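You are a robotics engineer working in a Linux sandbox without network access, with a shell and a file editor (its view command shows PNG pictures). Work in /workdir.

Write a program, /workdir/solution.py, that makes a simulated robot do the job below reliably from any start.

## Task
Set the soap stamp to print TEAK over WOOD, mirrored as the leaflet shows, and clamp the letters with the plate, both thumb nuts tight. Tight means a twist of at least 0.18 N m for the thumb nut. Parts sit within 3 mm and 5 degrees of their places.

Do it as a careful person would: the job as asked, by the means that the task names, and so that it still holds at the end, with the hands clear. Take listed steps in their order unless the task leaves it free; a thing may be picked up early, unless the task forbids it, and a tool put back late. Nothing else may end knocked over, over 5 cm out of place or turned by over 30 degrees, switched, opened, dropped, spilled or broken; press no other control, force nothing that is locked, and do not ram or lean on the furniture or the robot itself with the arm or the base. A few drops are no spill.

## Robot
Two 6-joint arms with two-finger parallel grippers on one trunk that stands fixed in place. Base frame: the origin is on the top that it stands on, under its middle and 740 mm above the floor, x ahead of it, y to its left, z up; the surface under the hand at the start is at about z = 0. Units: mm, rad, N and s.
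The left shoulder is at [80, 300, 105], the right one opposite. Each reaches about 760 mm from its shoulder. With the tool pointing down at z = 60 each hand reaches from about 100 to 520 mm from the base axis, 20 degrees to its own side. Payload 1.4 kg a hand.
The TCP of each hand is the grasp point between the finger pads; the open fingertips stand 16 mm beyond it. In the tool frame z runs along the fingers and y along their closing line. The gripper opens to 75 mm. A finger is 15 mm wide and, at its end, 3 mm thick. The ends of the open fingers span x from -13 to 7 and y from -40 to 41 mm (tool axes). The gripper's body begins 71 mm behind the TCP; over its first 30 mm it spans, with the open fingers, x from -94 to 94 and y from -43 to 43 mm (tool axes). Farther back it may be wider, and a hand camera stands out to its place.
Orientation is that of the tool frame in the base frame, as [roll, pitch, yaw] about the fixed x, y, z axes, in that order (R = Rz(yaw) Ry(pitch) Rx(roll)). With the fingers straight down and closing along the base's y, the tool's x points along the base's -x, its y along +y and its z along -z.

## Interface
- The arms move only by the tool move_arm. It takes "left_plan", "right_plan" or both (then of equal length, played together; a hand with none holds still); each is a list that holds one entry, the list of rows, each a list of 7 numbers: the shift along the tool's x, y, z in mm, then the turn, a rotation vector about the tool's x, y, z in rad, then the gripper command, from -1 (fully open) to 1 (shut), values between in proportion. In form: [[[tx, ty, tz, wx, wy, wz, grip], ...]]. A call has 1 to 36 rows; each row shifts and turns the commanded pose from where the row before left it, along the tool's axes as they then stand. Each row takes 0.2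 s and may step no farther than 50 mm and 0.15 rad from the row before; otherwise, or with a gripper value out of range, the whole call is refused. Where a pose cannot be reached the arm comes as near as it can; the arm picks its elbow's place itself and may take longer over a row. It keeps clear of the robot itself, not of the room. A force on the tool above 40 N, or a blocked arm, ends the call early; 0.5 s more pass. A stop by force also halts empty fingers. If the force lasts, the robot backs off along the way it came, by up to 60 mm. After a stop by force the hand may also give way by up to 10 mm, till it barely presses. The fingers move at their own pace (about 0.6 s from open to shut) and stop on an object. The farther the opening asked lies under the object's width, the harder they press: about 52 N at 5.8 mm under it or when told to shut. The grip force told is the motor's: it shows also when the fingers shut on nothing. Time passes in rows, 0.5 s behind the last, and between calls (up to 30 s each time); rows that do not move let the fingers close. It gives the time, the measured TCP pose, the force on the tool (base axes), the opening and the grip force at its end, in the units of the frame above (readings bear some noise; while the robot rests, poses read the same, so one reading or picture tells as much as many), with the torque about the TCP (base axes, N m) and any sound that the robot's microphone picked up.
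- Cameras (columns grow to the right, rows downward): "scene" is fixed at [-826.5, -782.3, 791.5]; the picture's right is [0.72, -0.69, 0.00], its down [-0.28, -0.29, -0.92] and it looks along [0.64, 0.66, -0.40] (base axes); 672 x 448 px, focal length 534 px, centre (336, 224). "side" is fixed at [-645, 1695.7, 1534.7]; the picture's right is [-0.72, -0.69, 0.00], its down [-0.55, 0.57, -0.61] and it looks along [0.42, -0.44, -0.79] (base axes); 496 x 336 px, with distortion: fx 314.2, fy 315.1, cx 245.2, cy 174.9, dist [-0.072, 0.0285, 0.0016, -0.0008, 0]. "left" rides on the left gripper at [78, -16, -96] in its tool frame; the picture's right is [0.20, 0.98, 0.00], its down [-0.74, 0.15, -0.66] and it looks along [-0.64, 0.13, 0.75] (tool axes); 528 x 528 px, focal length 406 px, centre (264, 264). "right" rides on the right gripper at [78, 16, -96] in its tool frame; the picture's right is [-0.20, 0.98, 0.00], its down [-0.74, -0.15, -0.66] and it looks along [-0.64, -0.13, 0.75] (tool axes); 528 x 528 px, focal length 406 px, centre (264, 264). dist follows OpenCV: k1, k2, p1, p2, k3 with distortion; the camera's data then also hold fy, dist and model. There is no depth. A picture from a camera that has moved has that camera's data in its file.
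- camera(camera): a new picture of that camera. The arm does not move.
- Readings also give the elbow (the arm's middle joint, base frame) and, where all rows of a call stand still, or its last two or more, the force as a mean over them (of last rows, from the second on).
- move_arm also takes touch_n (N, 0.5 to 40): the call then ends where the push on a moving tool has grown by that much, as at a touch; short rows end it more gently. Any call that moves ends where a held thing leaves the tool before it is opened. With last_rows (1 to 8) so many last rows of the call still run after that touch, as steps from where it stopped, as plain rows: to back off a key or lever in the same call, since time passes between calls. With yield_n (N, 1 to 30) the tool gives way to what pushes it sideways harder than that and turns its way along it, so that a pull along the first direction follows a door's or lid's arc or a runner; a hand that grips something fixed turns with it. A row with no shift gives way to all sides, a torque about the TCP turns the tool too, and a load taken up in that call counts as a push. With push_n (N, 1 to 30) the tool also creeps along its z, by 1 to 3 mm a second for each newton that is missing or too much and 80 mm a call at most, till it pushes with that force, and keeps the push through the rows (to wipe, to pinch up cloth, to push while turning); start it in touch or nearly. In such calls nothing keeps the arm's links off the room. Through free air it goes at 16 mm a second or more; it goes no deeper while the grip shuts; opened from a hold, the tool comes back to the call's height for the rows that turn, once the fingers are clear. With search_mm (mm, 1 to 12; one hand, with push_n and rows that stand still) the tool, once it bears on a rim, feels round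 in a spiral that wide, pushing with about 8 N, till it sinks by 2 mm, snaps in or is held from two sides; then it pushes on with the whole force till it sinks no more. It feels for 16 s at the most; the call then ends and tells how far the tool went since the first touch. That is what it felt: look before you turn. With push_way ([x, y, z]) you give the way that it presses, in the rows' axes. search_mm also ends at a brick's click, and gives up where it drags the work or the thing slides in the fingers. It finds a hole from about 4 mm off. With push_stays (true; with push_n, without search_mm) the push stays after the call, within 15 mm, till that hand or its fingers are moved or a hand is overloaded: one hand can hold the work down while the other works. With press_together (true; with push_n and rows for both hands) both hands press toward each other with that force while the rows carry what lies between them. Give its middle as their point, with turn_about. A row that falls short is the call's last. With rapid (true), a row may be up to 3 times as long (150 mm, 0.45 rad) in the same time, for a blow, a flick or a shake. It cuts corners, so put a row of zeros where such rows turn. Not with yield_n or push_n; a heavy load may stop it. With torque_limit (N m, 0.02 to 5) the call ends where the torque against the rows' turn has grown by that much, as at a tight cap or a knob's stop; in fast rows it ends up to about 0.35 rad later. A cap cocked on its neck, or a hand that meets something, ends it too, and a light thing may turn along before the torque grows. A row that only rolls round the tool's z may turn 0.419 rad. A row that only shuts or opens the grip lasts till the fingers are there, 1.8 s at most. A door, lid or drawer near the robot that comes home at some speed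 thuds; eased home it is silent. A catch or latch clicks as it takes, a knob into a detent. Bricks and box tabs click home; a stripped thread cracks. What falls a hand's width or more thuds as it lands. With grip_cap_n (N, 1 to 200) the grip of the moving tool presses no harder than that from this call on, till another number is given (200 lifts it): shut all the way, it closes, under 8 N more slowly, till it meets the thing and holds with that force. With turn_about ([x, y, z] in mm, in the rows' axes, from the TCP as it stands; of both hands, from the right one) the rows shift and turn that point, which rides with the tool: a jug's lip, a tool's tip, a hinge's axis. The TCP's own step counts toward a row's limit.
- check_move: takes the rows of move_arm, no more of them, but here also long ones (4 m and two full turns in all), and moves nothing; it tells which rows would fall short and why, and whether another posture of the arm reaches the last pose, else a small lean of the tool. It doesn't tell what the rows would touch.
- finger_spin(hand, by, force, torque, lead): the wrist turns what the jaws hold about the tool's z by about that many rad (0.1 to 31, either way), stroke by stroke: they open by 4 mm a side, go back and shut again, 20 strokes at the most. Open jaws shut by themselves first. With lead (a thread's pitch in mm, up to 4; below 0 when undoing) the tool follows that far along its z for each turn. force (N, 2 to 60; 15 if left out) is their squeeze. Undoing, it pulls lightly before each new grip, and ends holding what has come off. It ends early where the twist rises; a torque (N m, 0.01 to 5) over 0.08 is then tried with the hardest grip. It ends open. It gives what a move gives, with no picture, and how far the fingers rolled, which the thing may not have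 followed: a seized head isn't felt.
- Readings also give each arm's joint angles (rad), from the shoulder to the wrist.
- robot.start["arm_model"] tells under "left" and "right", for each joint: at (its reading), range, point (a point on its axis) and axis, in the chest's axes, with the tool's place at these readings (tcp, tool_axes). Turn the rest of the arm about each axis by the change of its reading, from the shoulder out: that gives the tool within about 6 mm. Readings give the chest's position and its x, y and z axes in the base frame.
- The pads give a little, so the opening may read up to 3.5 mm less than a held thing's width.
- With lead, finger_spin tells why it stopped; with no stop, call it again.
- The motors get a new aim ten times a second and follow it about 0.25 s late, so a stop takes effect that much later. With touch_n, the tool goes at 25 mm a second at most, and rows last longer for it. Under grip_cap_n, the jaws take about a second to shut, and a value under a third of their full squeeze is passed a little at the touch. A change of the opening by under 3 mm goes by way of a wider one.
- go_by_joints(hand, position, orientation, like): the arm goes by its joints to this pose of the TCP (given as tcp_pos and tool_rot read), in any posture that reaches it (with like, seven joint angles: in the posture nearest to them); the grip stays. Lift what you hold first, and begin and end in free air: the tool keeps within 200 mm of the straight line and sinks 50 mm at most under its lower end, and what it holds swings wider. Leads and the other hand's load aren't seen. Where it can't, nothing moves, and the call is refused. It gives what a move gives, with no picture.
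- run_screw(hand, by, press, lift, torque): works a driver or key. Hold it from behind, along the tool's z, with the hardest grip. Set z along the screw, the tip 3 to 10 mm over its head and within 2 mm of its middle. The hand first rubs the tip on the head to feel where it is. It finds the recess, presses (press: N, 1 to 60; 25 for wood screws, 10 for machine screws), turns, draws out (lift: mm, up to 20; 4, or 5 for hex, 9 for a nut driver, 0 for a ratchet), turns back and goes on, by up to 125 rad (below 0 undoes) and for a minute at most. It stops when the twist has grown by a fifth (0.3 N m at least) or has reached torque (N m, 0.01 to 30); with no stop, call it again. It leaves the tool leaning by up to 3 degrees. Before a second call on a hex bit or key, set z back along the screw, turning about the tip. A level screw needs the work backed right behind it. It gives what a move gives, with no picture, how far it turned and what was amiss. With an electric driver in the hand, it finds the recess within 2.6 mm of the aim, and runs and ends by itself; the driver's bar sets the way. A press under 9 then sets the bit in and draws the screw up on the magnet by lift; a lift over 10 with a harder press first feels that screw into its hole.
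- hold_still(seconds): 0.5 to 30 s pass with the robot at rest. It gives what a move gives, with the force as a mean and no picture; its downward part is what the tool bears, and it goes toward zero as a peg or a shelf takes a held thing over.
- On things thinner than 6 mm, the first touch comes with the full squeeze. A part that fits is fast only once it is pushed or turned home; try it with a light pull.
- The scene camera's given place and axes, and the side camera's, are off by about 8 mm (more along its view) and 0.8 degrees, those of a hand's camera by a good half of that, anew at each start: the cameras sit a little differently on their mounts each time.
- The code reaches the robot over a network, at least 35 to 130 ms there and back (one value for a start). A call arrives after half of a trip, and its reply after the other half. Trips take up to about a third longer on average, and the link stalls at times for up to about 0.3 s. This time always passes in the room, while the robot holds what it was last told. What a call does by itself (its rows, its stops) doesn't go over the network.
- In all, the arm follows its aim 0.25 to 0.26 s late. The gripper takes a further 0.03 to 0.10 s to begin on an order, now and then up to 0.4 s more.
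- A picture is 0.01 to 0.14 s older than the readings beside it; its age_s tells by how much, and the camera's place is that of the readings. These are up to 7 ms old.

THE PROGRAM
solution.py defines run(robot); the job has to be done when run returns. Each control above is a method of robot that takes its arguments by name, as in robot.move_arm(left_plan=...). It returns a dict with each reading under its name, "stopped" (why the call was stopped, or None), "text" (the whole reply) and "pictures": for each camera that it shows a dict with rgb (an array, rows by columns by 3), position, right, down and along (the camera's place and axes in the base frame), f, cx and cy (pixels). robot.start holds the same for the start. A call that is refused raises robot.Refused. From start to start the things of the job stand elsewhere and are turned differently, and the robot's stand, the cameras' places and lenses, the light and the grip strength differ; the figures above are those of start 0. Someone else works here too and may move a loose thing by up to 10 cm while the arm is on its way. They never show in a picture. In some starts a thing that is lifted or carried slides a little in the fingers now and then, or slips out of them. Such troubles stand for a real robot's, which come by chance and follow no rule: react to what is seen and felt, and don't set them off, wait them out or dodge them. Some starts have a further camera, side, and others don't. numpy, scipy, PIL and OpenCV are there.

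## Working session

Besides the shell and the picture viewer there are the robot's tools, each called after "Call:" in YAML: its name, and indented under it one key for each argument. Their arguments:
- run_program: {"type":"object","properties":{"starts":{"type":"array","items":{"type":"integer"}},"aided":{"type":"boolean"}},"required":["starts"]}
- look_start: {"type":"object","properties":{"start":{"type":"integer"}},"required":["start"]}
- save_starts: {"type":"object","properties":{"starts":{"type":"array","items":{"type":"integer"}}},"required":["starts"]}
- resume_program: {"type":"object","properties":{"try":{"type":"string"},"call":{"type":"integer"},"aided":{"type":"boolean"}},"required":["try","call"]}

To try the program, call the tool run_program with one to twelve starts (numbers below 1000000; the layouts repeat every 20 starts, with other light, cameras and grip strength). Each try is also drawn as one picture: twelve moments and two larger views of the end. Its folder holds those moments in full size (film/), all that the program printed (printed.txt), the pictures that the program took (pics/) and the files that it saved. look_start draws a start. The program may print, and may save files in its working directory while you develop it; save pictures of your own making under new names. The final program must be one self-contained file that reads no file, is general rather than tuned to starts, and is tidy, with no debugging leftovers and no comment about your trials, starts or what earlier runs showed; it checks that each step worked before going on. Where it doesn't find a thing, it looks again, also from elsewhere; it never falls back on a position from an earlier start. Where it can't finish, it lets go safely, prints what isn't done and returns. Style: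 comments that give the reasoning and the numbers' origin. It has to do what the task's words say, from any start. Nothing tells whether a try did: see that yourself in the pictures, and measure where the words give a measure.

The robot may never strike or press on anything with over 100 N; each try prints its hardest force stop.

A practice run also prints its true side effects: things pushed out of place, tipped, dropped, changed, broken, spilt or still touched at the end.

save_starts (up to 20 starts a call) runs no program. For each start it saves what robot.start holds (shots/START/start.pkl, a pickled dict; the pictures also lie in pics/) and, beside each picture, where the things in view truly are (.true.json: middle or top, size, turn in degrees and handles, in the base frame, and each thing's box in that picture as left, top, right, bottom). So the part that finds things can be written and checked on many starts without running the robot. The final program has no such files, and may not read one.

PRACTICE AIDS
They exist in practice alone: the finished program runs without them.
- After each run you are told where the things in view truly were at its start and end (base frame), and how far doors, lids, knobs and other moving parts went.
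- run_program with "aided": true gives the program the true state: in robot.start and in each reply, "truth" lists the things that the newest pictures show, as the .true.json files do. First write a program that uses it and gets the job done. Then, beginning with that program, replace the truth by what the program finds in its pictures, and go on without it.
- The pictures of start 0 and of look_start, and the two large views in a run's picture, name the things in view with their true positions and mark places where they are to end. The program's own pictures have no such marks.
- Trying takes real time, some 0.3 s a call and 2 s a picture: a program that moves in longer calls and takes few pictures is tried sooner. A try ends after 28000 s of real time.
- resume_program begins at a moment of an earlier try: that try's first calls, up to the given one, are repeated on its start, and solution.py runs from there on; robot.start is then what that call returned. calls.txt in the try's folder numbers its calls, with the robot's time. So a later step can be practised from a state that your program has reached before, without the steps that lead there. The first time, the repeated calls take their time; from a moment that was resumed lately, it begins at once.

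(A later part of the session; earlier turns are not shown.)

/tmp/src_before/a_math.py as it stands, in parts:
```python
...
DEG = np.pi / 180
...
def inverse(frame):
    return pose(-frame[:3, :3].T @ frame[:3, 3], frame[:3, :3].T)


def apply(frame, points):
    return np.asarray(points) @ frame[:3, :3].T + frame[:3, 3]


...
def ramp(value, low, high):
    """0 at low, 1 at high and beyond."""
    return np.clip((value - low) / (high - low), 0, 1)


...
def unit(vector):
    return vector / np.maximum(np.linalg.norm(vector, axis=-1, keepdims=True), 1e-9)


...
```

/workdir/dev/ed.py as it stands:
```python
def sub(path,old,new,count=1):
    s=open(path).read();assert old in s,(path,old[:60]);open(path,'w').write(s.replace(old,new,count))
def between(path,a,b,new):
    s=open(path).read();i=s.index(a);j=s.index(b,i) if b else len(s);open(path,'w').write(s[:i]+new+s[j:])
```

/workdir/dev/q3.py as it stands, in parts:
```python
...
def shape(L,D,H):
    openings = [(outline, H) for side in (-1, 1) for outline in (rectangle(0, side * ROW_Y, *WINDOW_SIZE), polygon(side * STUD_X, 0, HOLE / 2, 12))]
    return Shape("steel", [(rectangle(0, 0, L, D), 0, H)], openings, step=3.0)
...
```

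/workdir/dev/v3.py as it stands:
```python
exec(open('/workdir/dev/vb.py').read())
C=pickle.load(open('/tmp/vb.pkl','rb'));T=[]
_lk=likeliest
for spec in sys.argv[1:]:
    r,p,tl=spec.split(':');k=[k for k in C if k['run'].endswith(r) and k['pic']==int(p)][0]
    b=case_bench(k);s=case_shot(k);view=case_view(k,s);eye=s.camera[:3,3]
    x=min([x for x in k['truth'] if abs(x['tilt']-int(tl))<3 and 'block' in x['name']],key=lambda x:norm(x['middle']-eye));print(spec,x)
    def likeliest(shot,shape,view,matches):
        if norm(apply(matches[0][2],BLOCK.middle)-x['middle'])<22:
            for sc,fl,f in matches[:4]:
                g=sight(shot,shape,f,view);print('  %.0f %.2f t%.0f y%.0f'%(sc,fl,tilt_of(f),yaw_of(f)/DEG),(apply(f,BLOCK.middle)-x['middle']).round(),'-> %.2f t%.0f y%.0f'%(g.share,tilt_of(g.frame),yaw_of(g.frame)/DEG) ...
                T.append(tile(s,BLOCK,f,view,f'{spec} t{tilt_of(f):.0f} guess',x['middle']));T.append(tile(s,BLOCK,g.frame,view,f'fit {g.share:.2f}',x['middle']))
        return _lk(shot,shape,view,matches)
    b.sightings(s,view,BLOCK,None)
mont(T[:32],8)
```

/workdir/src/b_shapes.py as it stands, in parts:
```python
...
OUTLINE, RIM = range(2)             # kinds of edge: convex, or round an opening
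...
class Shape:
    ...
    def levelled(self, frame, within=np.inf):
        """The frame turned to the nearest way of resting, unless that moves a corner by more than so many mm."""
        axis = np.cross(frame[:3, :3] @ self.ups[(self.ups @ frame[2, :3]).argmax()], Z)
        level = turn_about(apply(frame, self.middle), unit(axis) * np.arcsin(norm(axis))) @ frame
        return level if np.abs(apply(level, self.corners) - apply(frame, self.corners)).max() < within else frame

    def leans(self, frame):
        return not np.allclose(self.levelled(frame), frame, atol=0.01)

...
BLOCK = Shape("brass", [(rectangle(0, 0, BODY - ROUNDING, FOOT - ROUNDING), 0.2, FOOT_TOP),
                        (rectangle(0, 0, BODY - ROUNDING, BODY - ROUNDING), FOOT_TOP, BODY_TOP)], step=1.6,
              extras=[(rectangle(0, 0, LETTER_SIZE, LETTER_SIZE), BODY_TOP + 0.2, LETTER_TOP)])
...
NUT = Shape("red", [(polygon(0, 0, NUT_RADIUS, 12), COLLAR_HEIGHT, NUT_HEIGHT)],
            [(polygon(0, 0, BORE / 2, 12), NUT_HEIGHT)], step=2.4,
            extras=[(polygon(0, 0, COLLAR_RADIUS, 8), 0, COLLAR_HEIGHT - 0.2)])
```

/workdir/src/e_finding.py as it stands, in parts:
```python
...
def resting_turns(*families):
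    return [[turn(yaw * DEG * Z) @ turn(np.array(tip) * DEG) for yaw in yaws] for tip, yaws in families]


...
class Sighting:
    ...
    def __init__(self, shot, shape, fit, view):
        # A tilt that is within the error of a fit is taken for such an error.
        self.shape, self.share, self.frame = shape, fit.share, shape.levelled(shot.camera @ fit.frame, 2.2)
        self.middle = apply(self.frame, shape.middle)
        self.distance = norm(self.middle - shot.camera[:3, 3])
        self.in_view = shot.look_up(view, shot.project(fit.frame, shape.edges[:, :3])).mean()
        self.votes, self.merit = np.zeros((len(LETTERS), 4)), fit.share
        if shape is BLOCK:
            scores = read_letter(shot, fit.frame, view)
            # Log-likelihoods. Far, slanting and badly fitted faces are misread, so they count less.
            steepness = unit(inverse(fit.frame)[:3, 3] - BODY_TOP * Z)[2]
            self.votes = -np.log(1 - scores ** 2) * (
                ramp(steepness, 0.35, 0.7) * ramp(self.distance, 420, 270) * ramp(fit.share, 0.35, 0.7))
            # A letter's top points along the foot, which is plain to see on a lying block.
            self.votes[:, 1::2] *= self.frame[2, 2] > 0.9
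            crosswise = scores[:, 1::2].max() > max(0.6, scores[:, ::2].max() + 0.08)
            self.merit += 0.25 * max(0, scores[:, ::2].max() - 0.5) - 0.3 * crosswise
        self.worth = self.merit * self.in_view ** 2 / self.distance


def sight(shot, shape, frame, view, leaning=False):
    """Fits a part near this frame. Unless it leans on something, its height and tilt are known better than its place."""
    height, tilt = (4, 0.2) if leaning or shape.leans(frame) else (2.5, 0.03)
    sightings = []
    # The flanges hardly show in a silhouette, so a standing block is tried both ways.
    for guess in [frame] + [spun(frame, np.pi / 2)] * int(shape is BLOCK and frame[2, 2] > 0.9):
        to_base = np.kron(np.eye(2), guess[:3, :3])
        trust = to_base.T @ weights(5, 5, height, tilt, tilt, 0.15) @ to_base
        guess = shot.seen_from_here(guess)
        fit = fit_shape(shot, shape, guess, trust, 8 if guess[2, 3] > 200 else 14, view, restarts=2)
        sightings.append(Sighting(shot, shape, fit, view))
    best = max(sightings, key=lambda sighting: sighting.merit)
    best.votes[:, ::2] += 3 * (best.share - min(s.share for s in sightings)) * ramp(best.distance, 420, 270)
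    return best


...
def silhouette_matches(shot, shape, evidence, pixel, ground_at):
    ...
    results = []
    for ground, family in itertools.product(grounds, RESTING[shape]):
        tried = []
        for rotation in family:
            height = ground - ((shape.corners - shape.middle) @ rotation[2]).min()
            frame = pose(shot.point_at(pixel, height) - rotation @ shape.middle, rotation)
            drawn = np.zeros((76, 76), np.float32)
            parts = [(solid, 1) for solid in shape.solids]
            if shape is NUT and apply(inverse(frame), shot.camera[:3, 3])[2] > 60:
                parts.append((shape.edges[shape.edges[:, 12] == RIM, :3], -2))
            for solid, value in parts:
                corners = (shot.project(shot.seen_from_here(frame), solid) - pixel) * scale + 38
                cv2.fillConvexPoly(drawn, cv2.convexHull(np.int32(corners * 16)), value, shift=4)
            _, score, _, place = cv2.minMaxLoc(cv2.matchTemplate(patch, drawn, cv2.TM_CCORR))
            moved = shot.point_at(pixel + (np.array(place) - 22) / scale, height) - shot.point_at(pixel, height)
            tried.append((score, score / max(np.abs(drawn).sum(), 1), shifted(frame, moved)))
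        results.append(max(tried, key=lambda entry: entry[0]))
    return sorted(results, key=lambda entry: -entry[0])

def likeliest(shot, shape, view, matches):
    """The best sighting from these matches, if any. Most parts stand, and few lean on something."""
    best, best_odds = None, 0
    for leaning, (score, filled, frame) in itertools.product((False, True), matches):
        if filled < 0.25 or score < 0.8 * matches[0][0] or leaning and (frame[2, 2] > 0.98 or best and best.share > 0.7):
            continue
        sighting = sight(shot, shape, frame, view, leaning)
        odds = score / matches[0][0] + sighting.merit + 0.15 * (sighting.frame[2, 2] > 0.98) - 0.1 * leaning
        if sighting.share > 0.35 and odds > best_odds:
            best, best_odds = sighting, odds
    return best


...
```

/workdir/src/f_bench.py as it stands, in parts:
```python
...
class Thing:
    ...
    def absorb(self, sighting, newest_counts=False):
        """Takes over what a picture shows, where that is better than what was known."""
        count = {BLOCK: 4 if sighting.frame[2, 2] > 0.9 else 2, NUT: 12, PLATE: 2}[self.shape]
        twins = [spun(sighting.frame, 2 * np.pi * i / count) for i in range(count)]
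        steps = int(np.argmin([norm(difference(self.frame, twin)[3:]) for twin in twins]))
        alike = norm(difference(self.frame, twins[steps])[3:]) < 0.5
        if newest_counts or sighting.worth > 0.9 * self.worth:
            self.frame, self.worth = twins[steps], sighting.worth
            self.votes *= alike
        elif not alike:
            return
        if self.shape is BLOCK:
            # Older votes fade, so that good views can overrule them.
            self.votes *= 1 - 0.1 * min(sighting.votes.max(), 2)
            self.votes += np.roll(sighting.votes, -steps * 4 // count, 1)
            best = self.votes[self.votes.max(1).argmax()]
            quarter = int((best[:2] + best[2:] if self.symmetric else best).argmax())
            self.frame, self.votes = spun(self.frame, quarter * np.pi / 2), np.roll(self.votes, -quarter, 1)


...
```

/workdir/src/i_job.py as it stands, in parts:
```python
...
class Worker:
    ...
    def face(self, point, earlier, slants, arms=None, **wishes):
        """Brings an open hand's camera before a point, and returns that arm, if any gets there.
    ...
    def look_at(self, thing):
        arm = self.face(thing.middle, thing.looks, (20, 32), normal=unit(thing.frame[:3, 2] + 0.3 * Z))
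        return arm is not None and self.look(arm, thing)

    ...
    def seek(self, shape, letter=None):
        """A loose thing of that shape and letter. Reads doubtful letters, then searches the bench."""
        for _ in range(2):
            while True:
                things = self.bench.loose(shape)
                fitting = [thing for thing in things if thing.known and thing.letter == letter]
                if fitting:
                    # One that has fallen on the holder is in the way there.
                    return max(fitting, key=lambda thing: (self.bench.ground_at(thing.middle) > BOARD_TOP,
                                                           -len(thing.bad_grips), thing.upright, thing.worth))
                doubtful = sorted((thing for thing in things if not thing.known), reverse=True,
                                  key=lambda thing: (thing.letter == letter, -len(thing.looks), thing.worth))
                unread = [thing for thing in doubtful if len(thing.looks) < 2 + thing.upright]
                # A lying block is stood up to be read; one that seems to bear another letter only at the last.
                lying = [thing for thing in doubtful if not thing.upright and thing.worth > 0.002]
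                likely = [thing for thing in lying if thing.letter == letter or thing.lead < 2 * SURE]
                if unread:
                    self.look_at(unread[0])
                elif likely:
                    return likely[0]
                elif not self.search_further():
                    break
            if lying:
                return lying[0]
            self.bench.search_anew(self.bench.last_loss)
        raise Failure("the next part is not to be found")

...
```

View /workdir/pics/m.png

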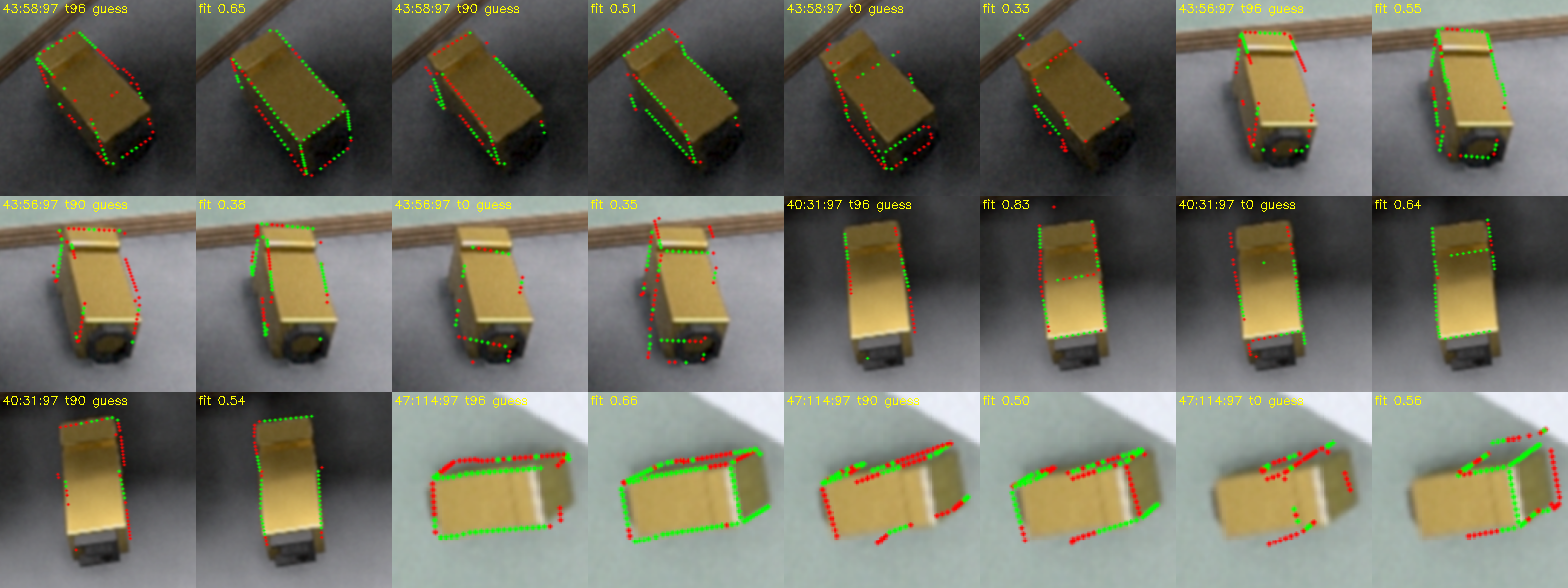

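```bash
cd /workdir; cat > /tmp/e6.py <<'E'
exec(open('/workdir/dev/ed.py').read())
sub('src/b_shapes.py','return not np.allclose(self.levelled(frame), frame, atol=0.01)','return (self.ups @ frame[2, :3]).max() < np.cos(DEG)')
sub('src/e_finding.py','0.15 * (sighting.frame[2, 2] > 0.98) - 0.1 * leaning','0.1 * (sighting.frame[2, 2] > 0.98) - 0.15 * leaning')
E
python3 /tmp/e6.py; python3 dev/v3.py 43:58:97 43:56:97 40:31:97 47:114:97; cp pics/m.png pics/m1.png;  python3 dev/v2.py 2; python3 dev/v1.py
```

```text
43:58:97 {'name': 'letter o block', 'middle': array([186.22,  41.58,   9.  ]), 'yaw': np.float64(-1.779656035175845), 'tilt': 97}
  460 0.48 t96 y75 [ 5. -1. -0.] -> 0.53 t96 y72 [ 5. -0.  1.]
  458 0.48 t90 y165 [ 2. -0. -2.] -> 0.51 t90 y-78 [2. 1. 0.]
  333 0.33 t0 y75 [-3.  3.  8.] -> 0.33 t0 y167 [ 1.  0. 10.]
43:56:97 {'name': 'letter o block', 'middle': array([186.22,  41.58,   9.  ]), 'yaw': np.float64(-1.779656035175845), 'tilt': 97}
  459 0.52 t96 y75 [ 7. -3. -0.] -> 0.45 t96 y71 [ 7. -1.  1.]
  428 0.48 t90 y165 [ 5. -3. -2.] -> 0.38 t90 y-46 [ 6. -2. -2.]
  276 0.29 t0 y60 [-6.  4.  8.] -> 0.35 t0 y74 [-2.  5.  6.]
40:31:97 {'name': 'letter e block', 'middle': array([163.11,   2.23,   9.  ]), 'yaw': np.float64(-1.6385988745828093), 'tilt': 97}
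  497 0.60 t96 y90 [ 5.  1. -0.] -> 0.68 t96 y86 [2. 1. 3.]
  477 0.55 t0 y90 [-2.  1.  8.] -> 0.64 t0 y178 [ 2. -0.  7.]
  471 0.55 t90 y180 [ 3.  1. -2.] -> 0.54 t90 y13 [ 4.  0. -1.]
47:114:97 {'name': 'letter d block', 'middle': array([246.3 , 129.45,  18.  ]), 'yaw': np.float64(-0.9267075487119444), 'tilt': 97}
  639 0.64 t96 y-60 [-5. -2. -0.] -> 0.50 t96 y-55 [-1.  1.  1.]
  613 0.62 t90 y-135 [-5. -1. -2.] -> 0.50 t90 y-128 [-4.  1. -2.]
  519 0.64 t0 y135 [-6. -4.  8.] -> 0.56 t0 y-143 [-10.  -8.   6.]
stand 461 missed 22 tilt>8 0 tilt>30 0
lie 27 missed 5 tilt>8 2 tilt>30 2
lean 6 missed 0 tilt>8 6 tilt>30 6
nut 99 missed 2 tilt>8 2 tilt>30 0
ghost 0 missed 0 tilt>8 0 tilt>30 0
cpu 0.44290969440303546
standing 503 share pct [0.55 0.69 0.76 0.85] ov [0. 0. 0. 0.] <.7: 28 yaw>8: 9 yaw>45 7 tilt [0. 0. 0.] dz [-4.71 -2.16 -0.32  1.77  3.67]
lying 47 share pct [0.62 0.7  0.79 0.9 ] ov [0. 0. 0. 0.] <.7: 3 yaw>8: 0 yaw>45 0 tilt [1.29 1.29 5.8 ] dz [-5.54 -3.39 -0.81  0.58  1.86]
nuts 58 share pct [0.68 0.7  0.74 0.78] ov [0. 0. 0. 0.] <.7: 4 yaw>8: 0 yaw>45 0 tilt [0.   0.   1.04] dz [-1.41 -0.62  0.16  1.08  1.9 ]
```

View /workdir/pics/m1.png

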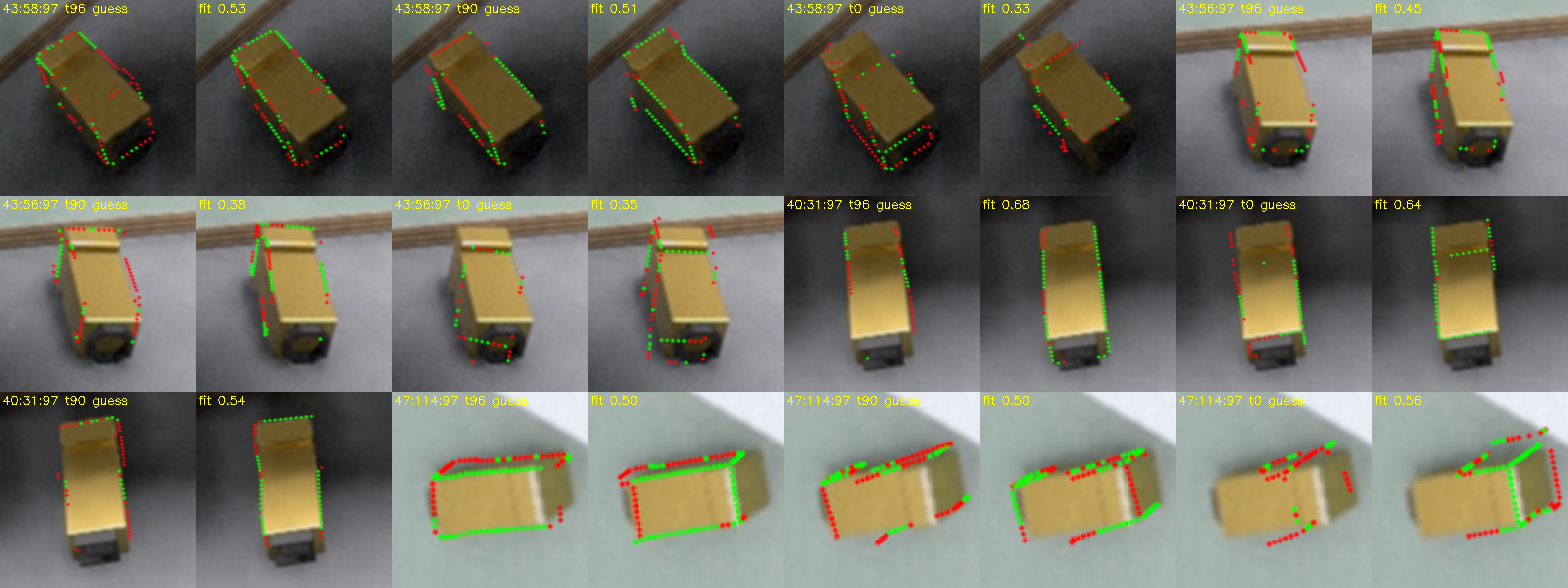

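```bash
cd /workdir; cat > /tmp/e7.py <<'E'
exec(open('/workdir/dev/ed.py').read())
p='src/e_finding.py'
sub(p,'''            if shape is NUT and apply(inverse(frame), shot.camera[:3, 3])[2] > 60:
                parts.append((shape.edges[shape.edges[:, 12] == RIM, :3], -2))
''','''            if apply(inverse(frame), shot.camera[:3, 3])[2] > 60:
                if shape is NUT:
                    parts.append((shape.edges[shape.edges[:, 12] == RIM, :3], -2))
                elif rotation[2, 2] < 0.5:      # a lying block's face is in the shade
                    parts.append((shape.solids[1][4:], 0.2))
''')
sub(p,'view, restarts=2)','view, restarts=2 + 4 * (frame[2, 2] < 0.9))')
E
python3 /tmp/e7.py; python3 dev/v3.py 43:58:97 43:56:97 40:31:97 47:114:97; cp pics/m.png pics/m1.png;  python3 dev/v2.py 1
```

```text
43:58:97 {'name': 'letter o block', 'middle': array([186.22,  41.58,   9.  ]), 'yaw': np.float64(-1.779656035175845), 'tilt': 97}
  542 0.68 t96 y-105 [-3.  1. -0.] -> 0.87 t96 y-103 [-2.  2.  1.]
  451 0.60 t90 y165 [-4.  1. -2.] -> 0.59 t90 y-72 [-3.  2. -0.]
  333 0.33 t0 y75 [-3.  3.  8.] -> 0.33 t0 y167 [ 1.  0. 10.]
43:56:97 {'name': 'letter o block', 'middle': array([186.22,  41.58,   9.  ]), 'yaw': np.float64(-1.779656035175845), 'tilt': 97}
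  459 0.52 t96 y75 [ 7. -3. -0.] -> 0.46 t96 y70 [ 7. -1.  1.]
  400 0.43 t90 y-15 [ 8. -3. -2.] -> 0.48 t90 y-15 [ 6. -1. -0.]
  276 0.29 t0 y60 [-6.  4.  8.] -> 0.35 t0 y74 [-2.  5.  6.]
40:31:97 {'name': 'letter e block', 'middle': array([163.11,   2.23,   9.  ]), 'yaw': np.float64(-1.6385988745828093), 'tilt': 97}
  556 0.82 t96 y-90 [-1.  1. -0.] -> 0.97 t96 y-94 [-2.  1.  1.]
  477 0.55 t0 y90 [-2.  1.  8.] -> 0.64 t0 y178 [ 2. -0.  7.]
  452 0.67 t90 y180 [ 2.  1. -2.] -> 0.49 t90 y-70 [ 4.  2. -1.]
47:114:97 {'name': 'letter d block', 'middle': array([246.3 , 129.45,  18.  ]), 'yaw': np.float64(-0.9267075487119444), 'tilt': 97}
  635 0.69 t96 y-60 [-6. -3. -0.] -> 0.50 t96 y-54 [-3. -1. -1.]
  596 0.60 t90 y45 [-1.  1. -2.] -> 0.55 t90 y139 [-2.  1. -2.]
  519 0.64 t0 y135 [-6. -4.  8.] -> 0.56 t0 y-143 [-10.  -8.   6.]
stand 888 missed 37 tilt>8 0 tilt>30 0
lie 51 missed 13 tilt>8 3 tilt>30 1
lean 6 missed 0 tilt>8 6 tilt>30 6
nut 201 missed 3 tilt>8 4 tilt>30 0
ghost 0 missed 0 tilt>8 0 tilt>30 0
cpu 0.5388384192879582
```

```bash
cd /workdir; cat > /tmp/e8.py <<'E'
exec(open('/workdir/dev/ed.py').read())
p='src/e_finding.py'
between(p,'# A block stands, lies on a flat side','''    NUT: resting_turns''','''# A block stands, lies on a flat side, or lies on its foot's flange with the head lower; its ends are
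# much alike in silhouette, so each way round is tried. A nut lies flat, leans, or stands on its rim.
RESTING = {
    BLOCK: resting_turns(((0, 0, 0), range(0, 180, 15)), *itertools.product(
        ((0, 90, 0), (96, 0, 0)), (range(0, 180, 15), range(180, 360, 15)))),
''')
E
python3 /tmp/e8.py; python3 dev/v2.py 1
```

```text
stand 888 missed 37 tilt>8 0 tilt>30 0
lie 51 missed 8 tilt>8 0 tilt>30 0
lean 6 missed 0 tilt>8 6 tilt>30 6
nut 201 missed 3 tilt>8 4 tilt>30 0
ghost 0 missed 0 tilt>8 0 tilt>30 0
cpu 0.611866057335951
```

View /workdir/pics/m.png

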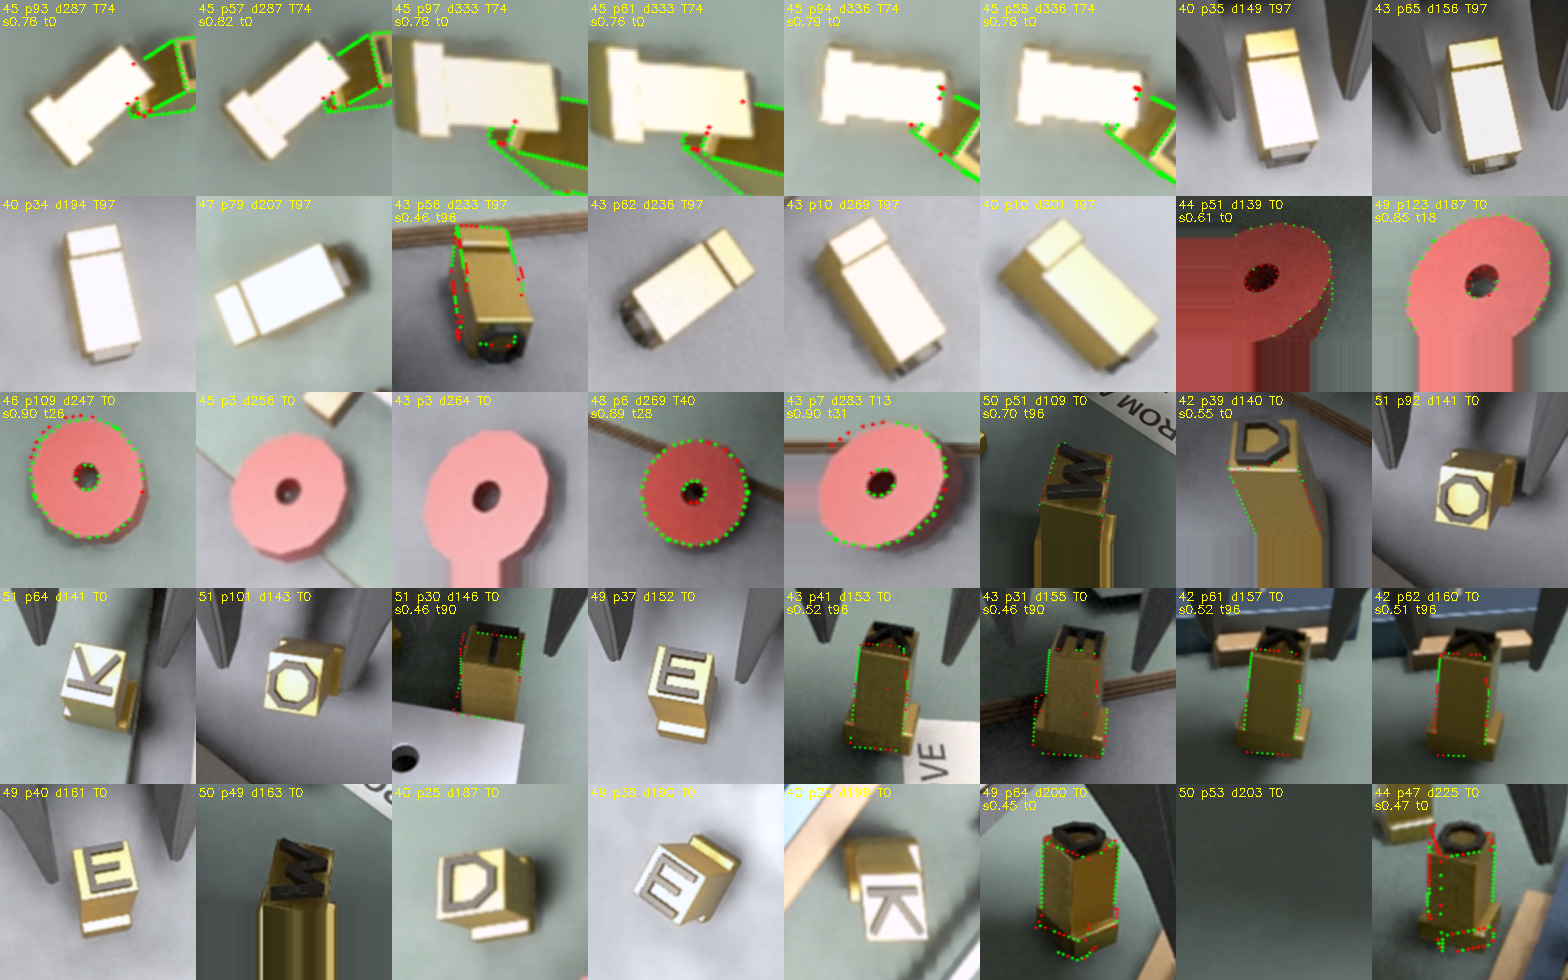

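```bash
cd /workdir; cat > /tmp/e9.py <<'E'
exec(open('/workdir/dev/ed.py').read())
p='src/e_finding.py'
between(p,'''            if apply(inverse(frame), shot.camera[:3, 3])[2] > 60:''','''            for solid, value in parts''','''            facing = unit(apply(inverse(frame), shot.camera[:3, 3]))[2]
            if facing > 0.3 and shape is NUT:
                parts.append((shape.edges[shape.edges[:, 12] == RIM, :3], -2))
            elif facing > 0.3:      # seen from aside, a block's face is too dark to show its hue
                parts.append((shape.solids[1][4:], 0.2 + 0.8 * ramp(facing * rotation[2, 2], 0.7, 0.9)))
''')
sub(p,'self.worth = self.merit * self.in_view ** 2 / self.distance','self.worth = (max(self.merit, 0) * self.in_view) ** 2 / self.distance')
p='src/f_bench.py'
sub(p,'if newest_counts or sighting.worth > 0.9 * self.worth:','if newest_counts or sighting.worth > 0.9 * self.worth and (alike or sighting.merit > 0.6):')
p='src/i_job.py'
sub(p,'thing.worth > 0.002]','thing.worth > 0.0015]')
sub(p,'''        arm = self.face(thing.middle, thing.looks, (20, 32), normal=unit(thing.frame[:3, 2] + 0.3 * Z))
''','''        """Its face tells which part it is; how it lies is better seen from above."""
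        normal = Z if thing.looks else unit(thing.frame[:3, 2] + 0.3 * Z)
        arm = self.face(thing.middle, thing.looks, (20, 32), normal=normal)
''')
E
python3 /tmp/e9.py; python3 dev/v2.py 1; ./build.sh dev; python3 dev/p1.py 1 2>&1 | tail -24 | cut -c1-200
```

```text
stand 888 missed 34 tilt>8 0 tilt>30 0
lie 51 missed 8 tilt>8 0 tilt>30 0
lean 6 missed 0 tilt>8 6 tilt>30 6
nut 201 missed 3 tilt>8 4 tilt>30 0
ghost 1 missed 0 tilt>8 0 tilt>30 0
cpu 0.7788865346992146
built 0.5 s
0 T:r E~:rrl A:rl K:l W:r O:r O:l D? P:r n:l n:r 4s
1 T:rl E:l A:l K:l W:l O:rl O:l D:rl P:l n:l n:r 3s
2 T:r E~:lrl A:r K:ll W:l O:r O:r D:r P:r n:l n:r 3s
3 T:r E:l A:r K:l W:l O:r O~:lll D:r P:r n:rl n:r 6s
4 T:rl E:l A:rl K:l W:l O:l O:r D:r P:l n:l n:l 3s
5 T:r E:ll A:rl K:l W:l O:r O:r D:r P:r n:l n:r 3s
6 T:r E:l A:l K:l W:r O:r O:l D:r P:r n:l n:r 1s
7 T:r E:l A:r K:r W:l O:r O:l D:rl P:l n:l n:r 2s
8 T:l E:ll A:rl K:r W:l*r O:r O:l D:r P:r n:l n~:rr 4s
9 T? E:l A:rl K:ll W:l O:lr O? D:r P:r n:l n:r 3s
10 T:r E? A:r K:l W:r O:rr O:lr D:r P:r n:r 2s
11 T:rl E:l A:rl K:l W? O:r O:ll D:l P:l n:l n:l 3s
12 T:rl E:l A:l K? W:l O:l O:l D:l P:l n:l n:l 2s
13 T:r E:ll A:r K:l W:l O:r O:l D:r P:r n:l n:r 2s
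14 T:r E:r A:r K:ll W:l O~:rrr O:l D:rr P:r n:l n:r 6s
15 T:r E:ll A:r K:l W:ll O:r O:l D:r P:r n:l n~:lr 3s
16 T:r E:r A:r K:l W~:rr O:r O:l D:r P:r n:l n:r 2s
17 T:rl E? A:l K:l W:l O:r O:l D:rl P:l n:l n:r 2s
18 T~:rl E:l A:l K:l W:l O:r O:l D:r P:l n:l n:r 2s
19 T:r E:ll A:l K:l W~:ll O:r O:l D:l P:l n:l n:r 3s
```

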